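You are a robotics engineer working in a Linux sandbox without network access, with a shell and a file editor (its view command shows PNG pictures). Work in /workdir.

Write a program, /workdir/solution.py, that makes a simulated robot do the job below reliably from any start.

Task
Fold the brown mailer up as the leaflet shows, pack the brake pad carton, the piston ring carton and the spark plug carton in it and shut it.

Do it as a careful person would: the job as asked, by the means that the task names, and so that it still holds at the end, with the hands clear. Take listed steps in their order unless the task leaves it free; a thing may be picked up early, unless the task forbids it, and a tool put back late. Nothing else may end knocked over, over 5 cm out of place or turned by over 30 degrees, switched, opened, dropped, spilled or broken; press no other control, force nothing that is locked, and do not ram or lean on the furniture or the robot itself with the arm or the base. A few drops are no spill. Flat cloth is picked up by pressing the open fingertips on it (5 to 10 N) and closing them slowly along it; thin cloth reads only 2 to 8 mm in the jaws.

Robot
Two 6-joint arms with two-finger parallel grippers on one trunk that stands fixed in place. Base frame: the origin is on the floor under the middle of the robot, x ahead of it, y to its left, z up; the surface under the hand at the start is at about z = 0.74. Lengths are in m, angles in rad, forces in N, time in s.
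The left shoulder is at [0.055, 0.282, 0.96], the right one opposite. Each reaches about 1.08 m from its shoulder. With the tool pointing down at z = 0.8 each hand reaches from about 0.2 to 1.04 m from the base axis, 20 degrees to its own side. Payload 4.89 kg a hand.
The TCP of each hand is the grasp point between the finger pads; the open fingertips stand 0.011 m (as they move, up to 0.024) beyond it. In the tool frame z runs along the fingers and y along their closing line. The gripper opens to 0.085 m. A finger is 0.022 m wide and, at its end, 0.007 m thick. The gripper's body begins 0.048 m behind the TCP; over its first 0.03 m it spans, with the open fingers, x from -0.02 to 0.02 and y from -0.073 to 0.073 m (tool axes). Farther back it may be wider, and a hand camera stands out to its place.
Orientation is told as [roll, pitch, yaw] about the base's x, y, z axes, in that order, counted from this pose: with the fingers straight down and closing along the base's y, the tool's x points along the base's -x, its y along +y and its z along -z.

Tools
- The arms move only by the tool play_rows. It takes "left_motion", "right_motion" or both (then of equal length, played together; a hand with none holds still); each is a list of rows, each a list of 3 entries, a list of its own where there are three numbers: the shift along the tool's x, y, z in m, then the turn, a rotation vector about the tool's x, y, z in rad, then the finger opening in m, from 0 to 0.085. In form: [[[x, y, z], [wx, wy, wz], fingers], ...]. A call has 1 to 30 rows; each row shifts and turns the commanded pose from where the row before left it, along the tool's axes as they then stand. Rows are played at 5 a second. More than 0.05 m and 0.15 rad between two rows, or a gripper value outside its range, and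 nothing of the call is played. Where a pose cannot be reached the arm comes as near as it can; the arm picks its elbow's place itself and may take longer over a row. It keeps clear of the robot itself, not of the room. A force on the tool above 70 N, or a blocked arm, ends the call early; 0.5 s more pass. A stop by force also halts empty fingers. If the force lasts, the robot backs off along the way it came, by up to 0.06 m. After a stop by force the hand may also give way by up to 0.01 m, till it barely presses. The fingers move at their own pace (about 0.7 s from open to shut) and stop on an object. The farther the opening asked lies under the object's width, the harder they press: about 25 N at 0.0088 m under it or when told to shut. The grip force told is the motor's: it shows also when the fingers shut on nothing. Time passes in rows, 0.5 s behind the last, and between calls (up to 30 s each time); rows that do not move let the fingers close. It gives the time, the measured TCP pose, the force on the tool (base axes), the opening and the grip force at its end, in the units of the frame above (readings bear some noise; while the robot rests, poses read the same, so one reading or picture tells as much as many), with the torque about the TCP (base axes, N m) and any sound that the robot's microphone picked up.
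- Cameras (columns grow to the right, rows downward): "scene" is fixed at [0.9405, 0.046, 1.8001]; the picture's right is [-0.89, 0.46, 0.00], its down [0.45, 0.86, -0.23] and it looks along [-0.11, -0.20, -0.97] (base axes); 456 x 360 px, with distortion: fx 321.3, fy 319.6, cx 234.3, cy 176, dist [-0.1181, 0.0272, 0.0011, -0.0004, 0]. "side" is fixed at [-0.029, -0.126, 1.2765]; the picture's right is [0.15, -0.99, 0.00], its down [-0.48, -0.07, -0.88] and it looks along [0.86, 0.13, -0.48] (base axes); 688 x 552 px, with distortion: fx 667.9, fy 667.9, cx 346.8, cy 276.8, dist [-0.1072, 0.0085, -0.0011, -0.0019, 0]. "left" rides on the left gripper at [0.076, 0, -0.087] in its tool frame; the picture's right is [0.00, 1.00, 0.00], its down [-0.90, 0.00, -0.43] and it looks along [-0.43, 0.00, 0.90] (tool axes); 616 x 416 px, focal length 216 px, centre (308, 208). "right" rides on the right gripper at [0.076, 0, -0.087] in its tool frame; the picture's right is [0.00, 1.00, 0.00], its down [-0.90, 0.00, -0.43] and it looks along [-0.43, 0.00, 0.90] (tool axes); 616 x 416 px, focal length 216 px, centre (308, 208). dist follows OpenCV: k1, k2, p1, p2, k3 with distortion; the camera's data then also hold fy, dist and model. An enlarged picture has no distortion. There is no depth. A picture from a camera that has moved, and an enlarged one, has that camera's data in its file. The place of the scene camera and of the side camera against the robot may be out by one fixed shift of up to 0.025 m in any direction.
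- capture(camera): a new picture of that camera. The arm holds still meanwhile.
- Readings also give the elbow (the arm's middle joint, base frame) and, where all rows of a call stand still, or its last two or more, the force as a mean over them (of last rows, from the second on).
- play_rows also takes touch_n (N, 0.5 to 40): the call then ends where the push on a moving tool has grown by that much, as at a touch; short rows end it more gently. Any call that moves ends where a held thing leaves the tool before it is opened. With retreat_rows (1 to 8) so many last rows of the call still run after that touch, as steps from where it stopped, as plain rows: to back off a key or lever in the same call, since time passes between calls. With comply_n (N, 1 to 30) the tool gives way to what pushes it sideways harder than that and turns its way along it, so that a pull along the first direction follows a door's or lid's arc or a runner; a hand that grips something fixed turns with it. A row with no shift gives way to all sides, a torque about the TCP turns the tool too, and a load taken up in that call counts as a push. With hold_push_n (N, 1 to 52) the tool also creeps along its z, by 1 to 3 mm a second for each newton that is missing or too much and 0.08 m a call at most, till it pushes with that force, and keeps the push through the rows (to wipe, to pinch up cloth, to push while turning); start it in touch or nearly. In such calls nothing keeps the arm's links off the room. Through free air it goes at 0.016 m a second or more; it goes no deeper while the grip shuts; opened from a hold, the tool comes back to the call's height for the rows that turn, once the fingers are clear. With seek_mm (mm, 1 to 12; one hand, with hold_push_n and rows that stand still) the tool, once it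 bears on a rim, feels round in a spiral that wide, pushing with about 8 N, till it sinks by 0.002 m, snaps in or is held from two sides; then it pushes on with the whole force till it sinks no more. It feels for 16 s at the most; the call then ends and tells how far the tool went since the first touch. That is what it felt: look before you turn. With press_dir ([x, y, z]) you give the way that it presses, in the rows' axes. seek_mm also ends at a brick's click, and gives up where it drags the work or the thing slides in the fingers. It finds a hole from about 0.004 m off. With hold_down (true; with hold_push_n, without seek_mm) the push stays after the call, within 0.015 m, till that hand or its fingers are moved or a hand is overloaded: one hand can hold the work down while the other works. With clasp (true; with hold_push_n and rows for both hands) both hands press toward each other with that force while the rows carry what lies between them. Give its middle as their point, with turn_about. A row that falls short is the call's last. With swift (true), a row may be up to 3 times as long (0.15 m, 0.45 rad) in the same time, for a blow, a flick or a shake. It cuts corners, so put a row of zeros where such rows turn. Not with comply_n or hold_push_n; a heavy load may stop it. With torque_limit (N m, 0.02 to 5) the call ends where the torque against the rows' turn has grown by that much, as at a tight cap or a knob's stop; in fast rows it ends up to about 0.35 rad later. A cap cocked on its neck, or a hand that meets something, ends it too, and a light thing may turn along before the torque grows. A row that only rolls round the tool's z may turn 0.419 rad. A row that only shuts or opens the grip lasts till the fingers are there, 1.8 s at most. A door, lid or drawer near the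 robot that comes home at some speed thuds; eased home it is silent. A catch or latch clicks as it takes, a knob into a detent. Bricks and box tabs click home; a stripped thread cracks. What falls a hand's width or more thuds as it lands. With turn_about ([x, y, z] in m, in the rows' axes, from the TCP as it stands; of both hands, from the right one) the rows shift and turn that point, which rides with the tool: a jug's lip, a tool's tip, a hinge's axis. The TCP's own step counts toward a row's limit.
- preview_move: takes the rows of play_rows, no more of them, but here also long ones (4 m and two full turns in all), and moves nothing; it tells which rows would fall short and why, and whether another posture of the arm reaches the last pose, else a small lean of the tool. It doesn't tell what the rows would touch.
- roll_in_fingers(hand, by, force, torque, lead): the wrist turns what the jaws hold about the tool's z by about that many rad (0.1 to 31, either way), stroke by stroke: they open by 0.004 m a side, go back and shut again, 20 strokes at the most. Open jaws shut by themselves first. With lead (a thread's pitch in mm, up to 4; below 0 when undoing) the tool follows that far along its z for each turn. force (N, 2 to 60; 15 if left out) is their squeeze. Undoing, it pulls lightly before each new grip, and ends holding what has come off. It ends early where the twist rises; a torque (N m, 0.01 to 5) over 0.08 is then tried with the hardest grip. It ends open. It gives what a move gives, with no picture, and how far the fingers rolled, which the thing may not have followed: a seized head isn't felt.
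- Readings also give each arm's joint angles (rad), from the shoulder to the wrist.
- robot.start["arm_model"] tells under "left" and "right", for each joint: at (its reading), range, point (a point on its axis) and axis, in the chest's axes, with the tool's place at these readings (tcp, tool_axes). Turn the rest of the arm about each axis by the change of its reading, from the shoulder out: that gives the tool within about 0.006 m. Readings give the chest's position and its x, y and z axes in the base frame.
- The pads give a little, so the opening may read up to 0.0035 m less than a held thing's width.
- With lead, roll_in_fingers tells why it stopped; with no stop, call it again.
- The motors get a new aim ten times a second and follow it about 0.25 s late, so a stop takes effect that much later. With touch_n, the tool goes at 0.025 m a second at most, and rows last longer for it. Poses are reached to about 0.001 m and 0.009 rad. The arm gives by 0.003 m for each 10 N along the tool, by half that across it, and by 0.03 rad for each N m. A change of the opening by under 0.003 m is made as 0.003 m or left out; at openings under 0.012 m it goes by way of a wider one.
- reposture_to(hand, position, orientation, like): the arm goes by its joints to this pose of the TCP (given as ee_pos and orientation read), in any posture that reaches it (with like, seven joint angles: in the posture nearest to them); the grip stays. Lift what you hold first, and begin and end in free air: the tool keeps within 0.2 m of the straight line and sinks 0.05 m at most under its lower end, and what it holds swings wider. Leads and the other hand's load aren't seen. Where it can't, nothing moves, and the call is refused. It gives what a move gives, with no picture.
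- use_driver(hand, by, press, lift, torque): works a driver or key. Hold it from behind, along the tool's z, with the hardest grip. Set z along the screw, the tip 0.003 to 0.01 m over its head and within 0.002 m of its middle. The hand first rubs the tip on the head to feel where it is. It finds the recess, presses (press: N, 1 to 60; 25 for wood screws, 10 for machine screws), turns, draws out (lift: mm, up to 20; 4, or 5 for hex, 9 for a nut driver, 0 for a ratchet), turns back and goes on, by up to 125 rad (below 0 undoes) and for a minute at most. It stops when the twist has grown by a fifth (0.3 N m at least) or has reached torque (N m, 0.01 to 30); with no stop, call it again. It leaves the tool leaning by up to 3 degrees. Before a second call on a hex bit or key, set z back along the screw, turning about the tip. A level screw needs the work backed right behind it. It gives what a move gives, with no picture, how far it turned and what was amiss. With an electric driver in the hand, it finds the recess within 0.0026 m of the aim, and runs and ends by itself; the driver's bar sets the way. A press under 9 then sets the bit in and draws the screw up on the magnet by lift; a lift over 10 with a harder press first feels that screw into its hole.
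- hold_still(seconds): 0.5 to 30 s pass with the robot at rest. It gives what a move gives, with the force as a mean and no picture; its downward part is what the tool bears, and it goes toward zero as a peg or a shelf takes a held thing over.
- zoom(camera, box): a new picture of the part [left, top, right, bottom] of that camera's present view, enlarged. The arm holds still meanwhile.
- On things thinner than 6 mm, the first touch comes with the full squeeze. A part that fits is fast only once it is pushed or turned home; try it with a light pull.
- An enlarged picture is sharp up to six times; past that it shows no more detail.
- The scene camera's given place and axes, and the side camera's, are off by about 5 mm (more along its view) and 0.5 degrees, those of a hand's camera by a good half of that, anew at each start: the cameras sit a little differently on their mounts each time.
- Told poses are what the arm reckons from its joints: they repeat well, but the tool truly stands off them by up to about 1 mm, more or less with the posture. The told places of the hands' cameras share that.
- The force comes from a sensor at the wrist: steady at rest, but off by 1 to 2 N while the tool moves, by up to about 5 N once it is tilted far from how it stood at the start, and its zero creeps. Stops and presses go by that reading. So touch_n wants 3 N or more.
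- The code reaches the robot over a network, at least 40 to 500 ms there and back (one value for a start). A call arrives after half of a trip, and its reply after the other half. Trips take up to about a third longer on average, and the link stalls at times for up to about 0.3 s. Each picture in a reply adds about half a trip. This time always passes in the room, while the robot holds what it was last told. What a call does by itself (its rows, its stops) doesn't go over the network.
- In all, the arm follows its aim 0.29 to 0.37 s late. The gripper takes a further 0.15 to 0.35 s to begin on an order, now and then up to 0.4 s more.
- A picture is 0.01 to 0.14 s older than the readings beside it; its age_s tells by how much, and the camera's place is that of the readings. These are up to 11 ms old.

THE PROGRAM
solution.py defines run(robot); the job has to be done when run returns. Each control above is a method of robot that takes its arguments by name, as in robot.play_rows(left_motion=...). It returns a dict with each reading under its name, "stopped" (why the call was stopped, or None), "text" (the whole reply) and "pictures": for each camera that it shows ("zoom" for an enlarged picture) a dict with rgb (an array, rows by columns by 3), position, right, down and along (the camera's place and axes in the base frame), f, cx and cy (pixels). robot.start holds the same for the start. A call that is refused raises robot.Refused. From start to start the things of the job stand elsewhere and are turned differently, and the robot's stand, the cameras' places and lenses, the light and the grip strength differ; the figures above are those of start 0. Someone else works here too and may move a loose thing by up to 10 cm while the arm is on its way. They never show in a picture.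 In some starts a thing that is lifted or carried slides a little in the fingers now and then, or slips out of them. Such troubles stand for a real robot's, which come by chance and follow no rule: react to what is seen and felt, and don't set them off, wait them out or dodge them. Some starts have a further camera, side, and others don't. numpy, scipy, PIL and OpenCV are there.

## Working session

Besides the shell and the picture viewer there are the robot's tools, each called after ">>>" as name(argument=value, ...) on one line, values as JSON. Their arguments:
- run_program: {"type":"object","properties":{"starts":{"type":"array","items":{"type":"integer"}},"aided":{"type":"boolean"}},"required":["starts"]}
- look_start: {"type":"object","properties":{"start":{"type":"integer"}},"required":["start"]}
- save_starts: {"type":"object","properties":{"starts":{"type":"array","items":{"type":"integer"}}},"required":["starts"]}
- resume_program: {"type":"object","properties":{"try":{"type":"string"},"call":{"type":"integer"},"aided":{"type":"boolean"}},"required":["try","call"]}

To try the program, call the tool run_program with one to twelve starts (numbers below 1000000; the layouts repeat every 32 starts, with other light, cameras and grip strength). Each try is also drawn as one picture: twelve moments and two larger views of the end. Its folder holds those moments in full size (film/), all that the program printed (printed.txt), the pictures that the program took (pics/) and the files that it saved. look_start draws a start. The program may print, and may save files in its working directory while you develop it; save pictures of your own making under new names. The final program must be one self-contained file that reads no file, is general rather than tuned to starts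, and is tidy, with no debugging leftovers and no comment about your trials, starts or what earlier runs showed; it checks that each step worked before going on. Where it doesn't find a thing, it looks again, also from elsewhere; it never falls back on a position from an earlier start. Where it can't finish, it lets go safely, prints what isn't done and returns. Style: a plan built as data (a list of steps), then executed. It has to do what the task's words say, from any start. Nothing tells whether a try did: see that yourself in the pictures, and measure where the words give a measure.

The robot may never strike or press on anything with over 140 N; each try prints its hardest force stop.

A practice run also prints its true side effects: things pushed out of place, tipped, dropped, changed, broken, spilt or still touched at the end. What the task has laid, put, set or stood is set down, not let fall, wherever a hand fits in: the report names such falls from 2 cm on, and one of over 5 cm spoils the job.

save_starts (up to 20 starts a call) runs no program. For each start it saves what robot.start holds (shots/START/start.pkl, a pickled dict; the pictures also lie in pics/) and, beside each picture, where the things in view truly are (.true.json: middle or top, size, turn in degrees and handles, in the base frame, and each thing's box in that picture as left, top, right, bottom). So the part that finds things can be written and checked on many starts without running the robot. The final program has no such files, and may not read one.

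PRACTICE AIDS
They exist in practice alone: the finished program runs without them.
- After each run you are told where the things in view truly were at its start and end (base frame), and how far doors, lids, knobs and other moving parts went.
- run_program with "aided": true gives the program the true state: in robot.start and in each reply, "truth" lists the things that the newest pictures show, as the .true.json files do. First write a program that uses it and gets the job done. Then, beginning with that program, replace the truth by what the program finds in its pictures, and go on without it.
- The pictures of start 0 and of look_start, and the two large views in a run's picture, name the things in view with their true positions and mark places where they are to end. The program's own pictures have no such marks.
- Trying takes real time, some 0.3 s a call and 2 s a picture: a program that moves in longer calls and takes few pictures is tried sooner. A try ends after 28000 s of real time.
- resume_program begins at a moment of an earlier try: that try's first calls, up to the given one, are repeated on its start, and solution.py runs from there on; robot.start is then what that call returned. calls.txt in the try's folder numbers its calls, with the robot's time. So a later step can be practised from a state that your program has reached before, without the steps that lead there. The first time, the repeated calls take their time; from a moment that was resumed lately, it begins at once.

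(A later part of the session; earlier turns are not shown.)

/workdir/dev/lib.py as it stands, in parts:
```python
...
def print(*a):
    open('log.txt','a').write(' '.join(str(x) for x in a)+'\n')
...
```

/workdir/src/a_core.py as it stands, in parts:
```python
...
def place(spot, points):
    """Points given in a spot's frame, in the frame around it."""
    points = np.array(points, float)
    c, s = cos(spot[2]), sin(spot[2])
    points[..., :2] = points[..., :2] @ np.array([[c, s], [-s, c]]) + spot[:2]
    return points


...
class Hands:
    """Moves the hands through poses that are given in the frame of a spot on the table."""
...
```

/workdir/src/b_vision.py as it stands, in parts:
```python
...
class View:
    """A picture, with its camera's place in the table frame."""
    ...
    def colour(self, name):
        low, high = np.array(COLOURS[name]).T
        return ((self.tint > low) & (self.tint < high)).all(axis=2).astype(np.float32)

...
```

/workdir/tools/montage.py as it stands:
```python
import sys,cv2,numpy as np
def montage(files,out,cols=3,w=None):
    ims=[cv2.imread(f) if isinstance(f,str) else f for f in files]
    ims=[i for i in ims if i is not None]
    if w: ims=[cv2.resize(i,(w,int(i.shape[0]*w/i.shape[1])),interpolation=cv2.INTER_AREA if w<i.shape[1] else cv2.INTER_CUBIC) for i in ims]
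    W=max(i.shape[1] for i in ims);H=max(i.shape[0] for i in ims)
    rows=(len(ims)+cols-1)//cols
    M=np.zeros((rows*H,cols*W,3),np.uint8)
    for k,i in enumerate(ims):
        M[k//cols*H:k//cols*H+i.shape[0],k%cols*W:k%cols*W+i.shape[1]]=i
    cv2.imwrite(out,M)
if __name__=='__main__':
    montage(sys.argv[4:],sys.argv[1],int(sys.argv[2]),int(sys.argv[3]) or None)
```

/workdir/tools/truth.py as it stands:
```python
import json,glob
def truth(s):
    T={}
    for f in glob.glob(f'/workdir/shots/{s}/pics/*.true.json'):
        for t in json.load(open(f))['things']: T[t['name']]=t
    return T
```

View /workdir/tmp/m.png

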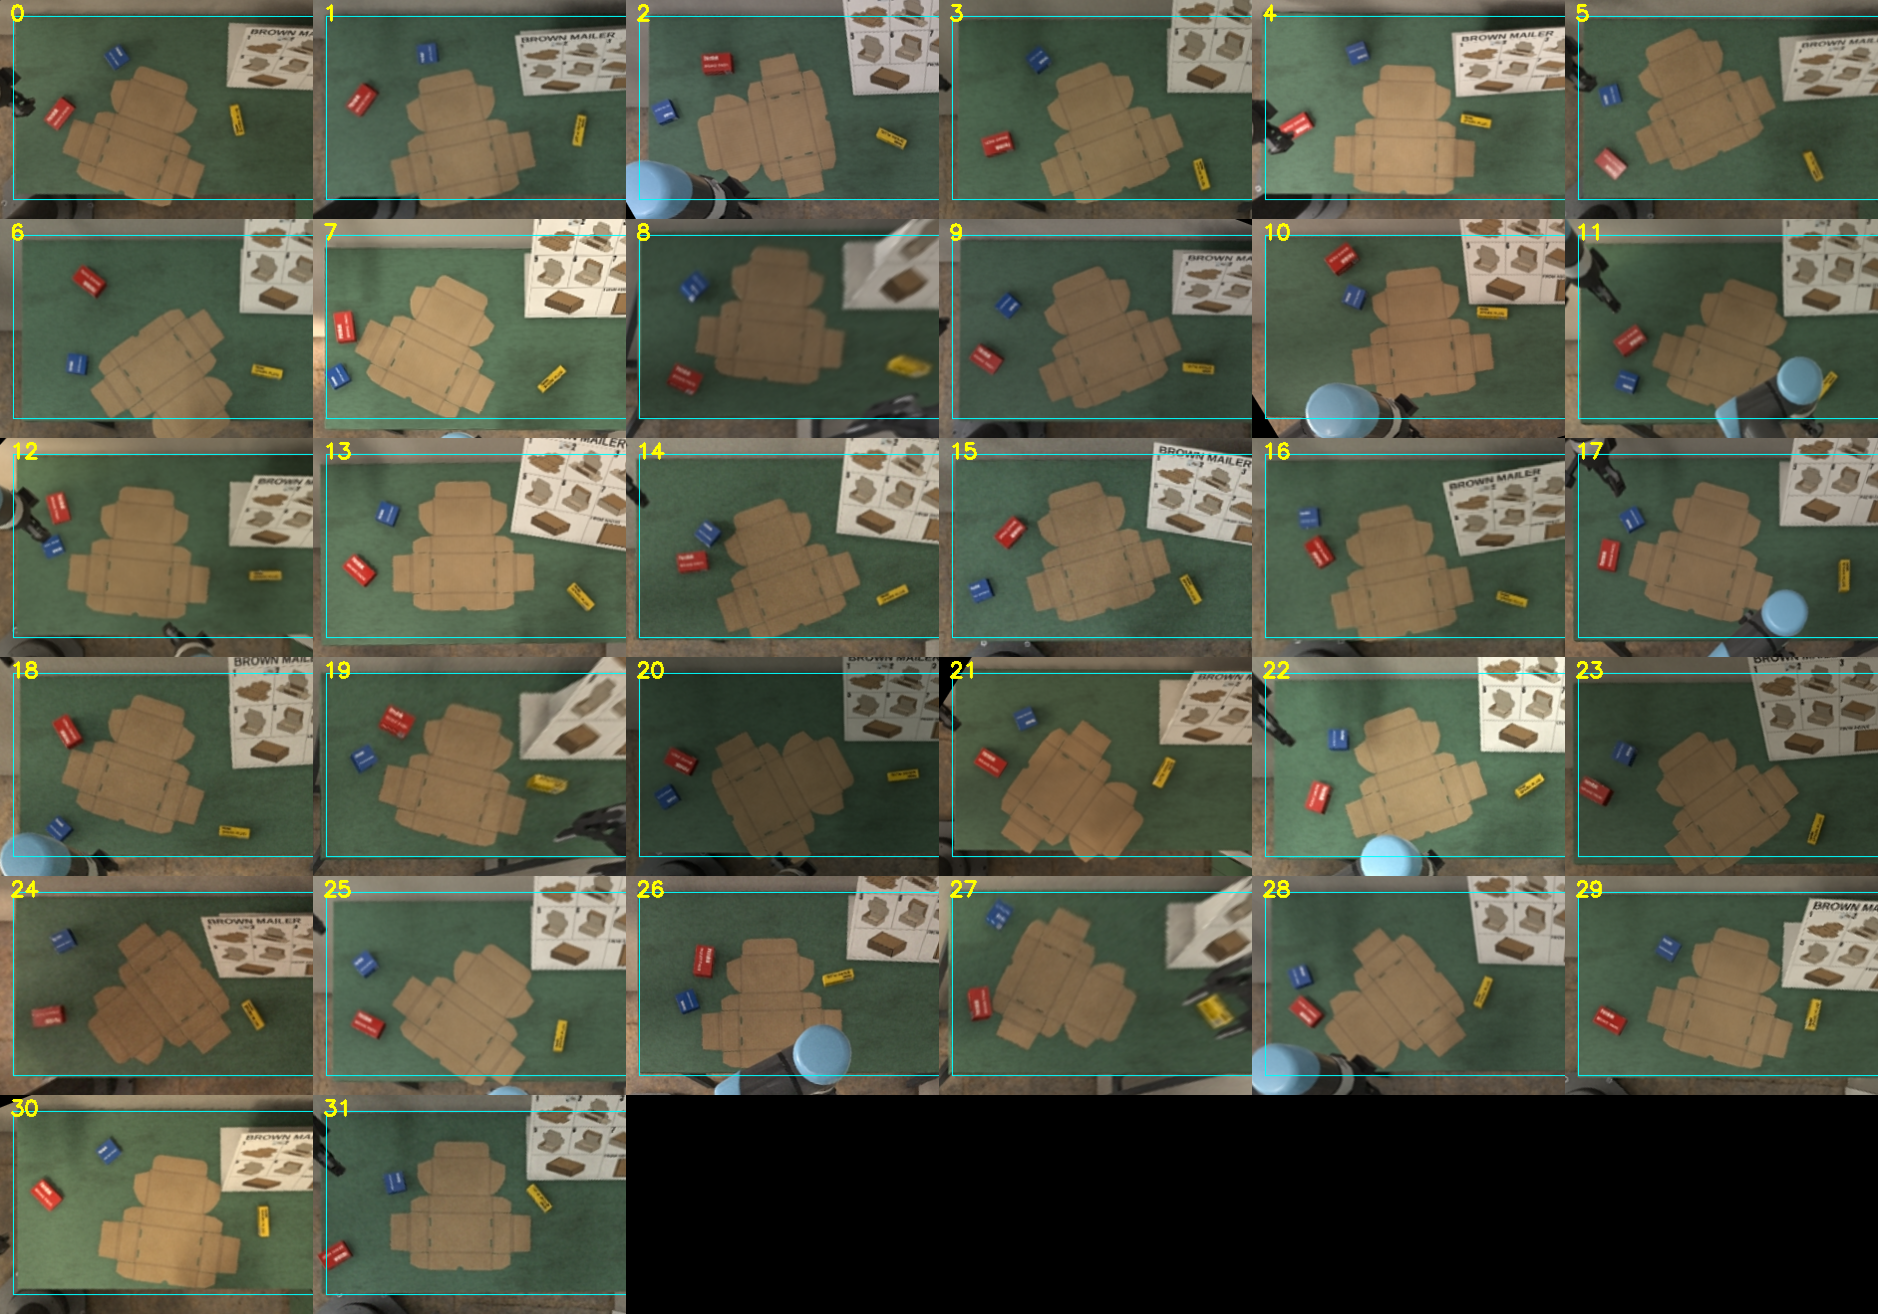

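```bash
cd /workdir && grep -h -i "heard\|click" runs/03[5-9]*/log.txt runs/04[0-2]*/log.txt | cut -c1-220 | sort | uniq -c | head -12; grep -h ">>" runs/0*/log.txt | sed 's/[0-9]\+/N/g' | cut -c1-200 | sort | uniq -c | sort -rn | head -20; python3 - <<'E'
import pickle,numpy as np
np.set_printoptions(precision=3,suppress=True,linewidth=200)
S=set()
for i in range(32):
    d=pickle.load(open(f'shots/{i}/start.pkl','rb')); m=d['arm_model']
    if i==0: print(d.keys(), m['left'].keys()); print(m['left'])
    S.add((tuple(np.round(m['left']['joints'][0]['point'],3)),tuple(np.round(d['chest position'],3)),round(d['left_ee_pos'][2],1),round(d['right_ee_pos'][2],1)))
print(S)
E
python3 tools/t_surv.py | grep -v '^\['
```

```text
      2    >> ['heard: click, click']
     28    >> ['stops so far: N, the hardest at N N']
      9    >> ['stopped in row N (right hand): the force on the tool changed by as much as was asked; the ']
      8    >> ['stopped in row N (left hand): the held thing left the tool; the commanded pose is now the measured one']
      7    >> ['hardest press of base, trunk or arm so far: N N', 'stops so far: N']
      5    >> ['the left forearm leant on something, up to N N', 'hardest press of base, trunk or arm so far: N N', 'stops so far: N']
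      4    >> ['the left forearm leant on something, up to N N', 'hardest press of base, trunk or arm so far: N N', 'stops so far: N', 'stopped in row N (left hand): the arm was blocked (forearm on something 
      4    >> ['stopped in row N (right hand): the held thing left the tool; the commanded pose is now the measured one']
      3    >> ['stops so far: N, the hardest at N N', 'stopped in row N (left hand): the force on the tool passed its limit at N N (the readings are from after the stop); the commanded pose is n']
      3    >> ['stopped in row N (right hand): the force on the tool passed its limit at N N (the readings are from after the stop); the commanded pose is ']
      3    >> ["stopped in row N (right hand): the force on the tool changed by as much as was asked; the commanded pose now lies on the row's line, as far along as t"]
      2    >> ['the left forearm leant on something, up to N N']
      2    >> ['the left forearm leant on something, up to N N', 'hardest press of base, trunk or arm so far: N N', 'stops so far: N', 'stopped in row N (left hand): the arm was blocked; the commanded pose is
      2    >> ['left hand out of reach, approached as far as the arm can: row N (row N: joint N at its end (N is at the shoulder); short by N.N m and N.N', 'stops so far: N, the hardest at N N']
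      2    >> ['heard: click, click']
      1    >> ['the left forearm leant on something, up to N N', 'stops so far: N']
      1    >> ['the left forearm leant on something, up to N N', 'stops so far: N', 'stopped in row N (left hand): the arm was blocked (forearm on something outside); the commanded pose is now the measured on
      1    >> ['the left forearm leant on something, up to N N', 'stopped in row N (left hand): the arm was blocked (hand on something outside); the commanded pose is now the measured one']
      1    >> ['the left forearm leant on something, up to N N', 'stopped in row N (left hand): the arm was blocked (forearm on something outside); the commanded pose is now the measured one']
      1    >> ['stopped in row N (right hand): the held thing left the tool; the commanded pose is now the']
      1    >> ['stopped in row N (right hand): the force on the tool passed its limit at N N (the readings are from after the stop); the commanded pose is']
dict_keys(['stopped', 'text', 'time', 'left_ee_pos', 'left_orientation', 'left_contact_force', 'left_ft_torque', 'left_finger_gap', 'left_finger_force', 'left_joint angles', 'left_elbow', 'right_ee_pos', 'right_orientation', 'right_contact_force', 'right_ft_torque', 'right_finger_gap', 'right_finger_force', 'right_joint angles', 'right_elbow', 'chest position', 'chest axes', 'pictures', 'arm_model']) dict_keys(['at', 'range', 'point', 'axis', 'slides', 'tcp', 'tool_axes'])
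{'at': [0.03543, 0.2789, 0.0, 1.68285, 1.96158, 1.5708, 0.03508], 'range': [[-2.96706, 2.96706], [-1.65806, 1.95477], [0.0, 0.0], [0.03491, 2.86234], [-1.15192, 4.76475], [-2.96706, 2.96706], [-3.05433, 3.05433]], 'point': [[0.06, 0.42, 0.0], [0.0551, 0.2821, 0.0], [0.0551, 0.2821, 0.0], [0.1767, 0.4089, 0.4086], [0.5389, 0.396, 0.2592], [0.5344, 0.2691, 0.2592], [0.6343, 0.2656, 0.1592]], 'axis': [[0.0, 0.0, -1.0], [0.0354, 0.9994, 0.0], [0.0, 0.0, 0.0], [0.0354, 0.9994, 0.0], [-0.0354, -0.9994, 0.0], [0.9994, -0.0354, 0.0], [0.0, 0.0, 1.0]], 'slides': [False, False, False, False, False, False, False], 'tcp': [0.6343, 0.2656, 0.0172], 'tool_axes': [[-1.0, 0.0004, 0.0], [0.0004, 1.0, 0.0], [0.0, 0.0, -1.0]]}
10 [-0.4  0.2 -0.1] [1, 2, 2] [151.7 198.6] -44.86 [ 620. 1096.  341.] 2.4
14 [-0.9 -0.1  0.1] [1, 3, 1] [151.5 299.5] -45.0 [ 608. 1096.  281.] 2.2
19 [-1.2 -0.4  0.4] [2, 1, 0] [151.5 198.5] -45.0 [ 584. 1096.  285.] 2.4
2 [ 0.3  0.4 -0.4] [2, 1, 1] [151.2 302.1] -45.16 [ 608. 1096.  313.] 2.1
20 [-0.3 -0.3  0. ] [2, 1, 1] [201.3 250.7] -45.09 [ 620. 1096.  341.] 2.2
21 [-0.2  1.5  0.5] [1, 2, 1] [251.5 250.5] -45.0 [ 612. 1096.  325.] 2.3
25 [ 0.6 -0.2  0.2] [1, 1, 0] [252.2 251.7] -45.09 [ 600.  1094.2  337. ] 2.3
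27 [ 1.   0.8 -0. ] [0, 3, 2] [252.8 252.6] -45.16 [ 640. 1096.   49.] 2.3
30 [ 0.8  0.3 -0.6] [2, 1, 2] [151.5 350.5] -45.0 [ 616. 1096.  301.] 2.2
6 [0.1 0.4 0.5] [1, 1, 1] [201.5 250.5] -45.0 [ 656. 1096.  317.] 2.3
7 [-0.8  0.6  0.4] [3, 0, 1] [250.2 250.5] -45.09 [ 604. 1096.  341.] 2.2
8 [-0.1  0.4  0.4] [2, 3, 1] [200.5 301.5] -45.0 [ 596. 1096.  309.] 2.1Traceback (most recent call last):
  File "<stdin>", line 7, in <module>
KeyError: 'joints'
```

```bash
cd /workdir && python3 - <<'E'
import pickle,numpy as np,sys,types
sys.path[:0]=['tools']
from montage import montage
exec(open('/workdir/src/a_core.py').read()+open('/workdir/src/b_vision.py').read())
S=set();Z=[]
for i in range(32):
    d=pickle.load(open(f'shots/{i}/start.pkl','rb')); m=d['arm_model']
    S.add((tuple(np.round(m['left']['point'][0],3).tolist()),tuple(np.round(m['right']['point'][0],3).tolist()),tuple(np.round(d['chest position'],3).tolist())));Z.append(d['left_ee_pos']+d['right_ee_pos'])
print(S,np.min(Z,0),np.max(Z,0))
d=pickle.load(open(f'shots/27/start.pkl','rb')); H=Hands(types.SimpleNamespace(start=d)); H.table=np.r_[place((0,0,-45),[250,250]),-45]
V=[View(p,H,np.zeros(6)) for n,p in pickle.load(open('runs/043_start27/views.pkl','rb'))]
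ims=[]
for v in V:
    im=v.picture['rgb'][:,:,::-1].copy(); m=(v.colour("grey") * (v.light > 0.15))>0; im[m]=im[m]//2+np.uint8([127,0,127]); ims.append(im)
montage(ims,'tmp/m.png',2,500)
E
```

```text
{((0.06, 0.42, 0.0), (0.06, -0.42, 0.0), (-0.0, -0.0, 0.96))} [ 0.5253  0.0873  0.9756  0.4886 -0.4712  0.9718] [ 0.6972  0.324   1.079   0.7063 -0.1876  1.0768]
```

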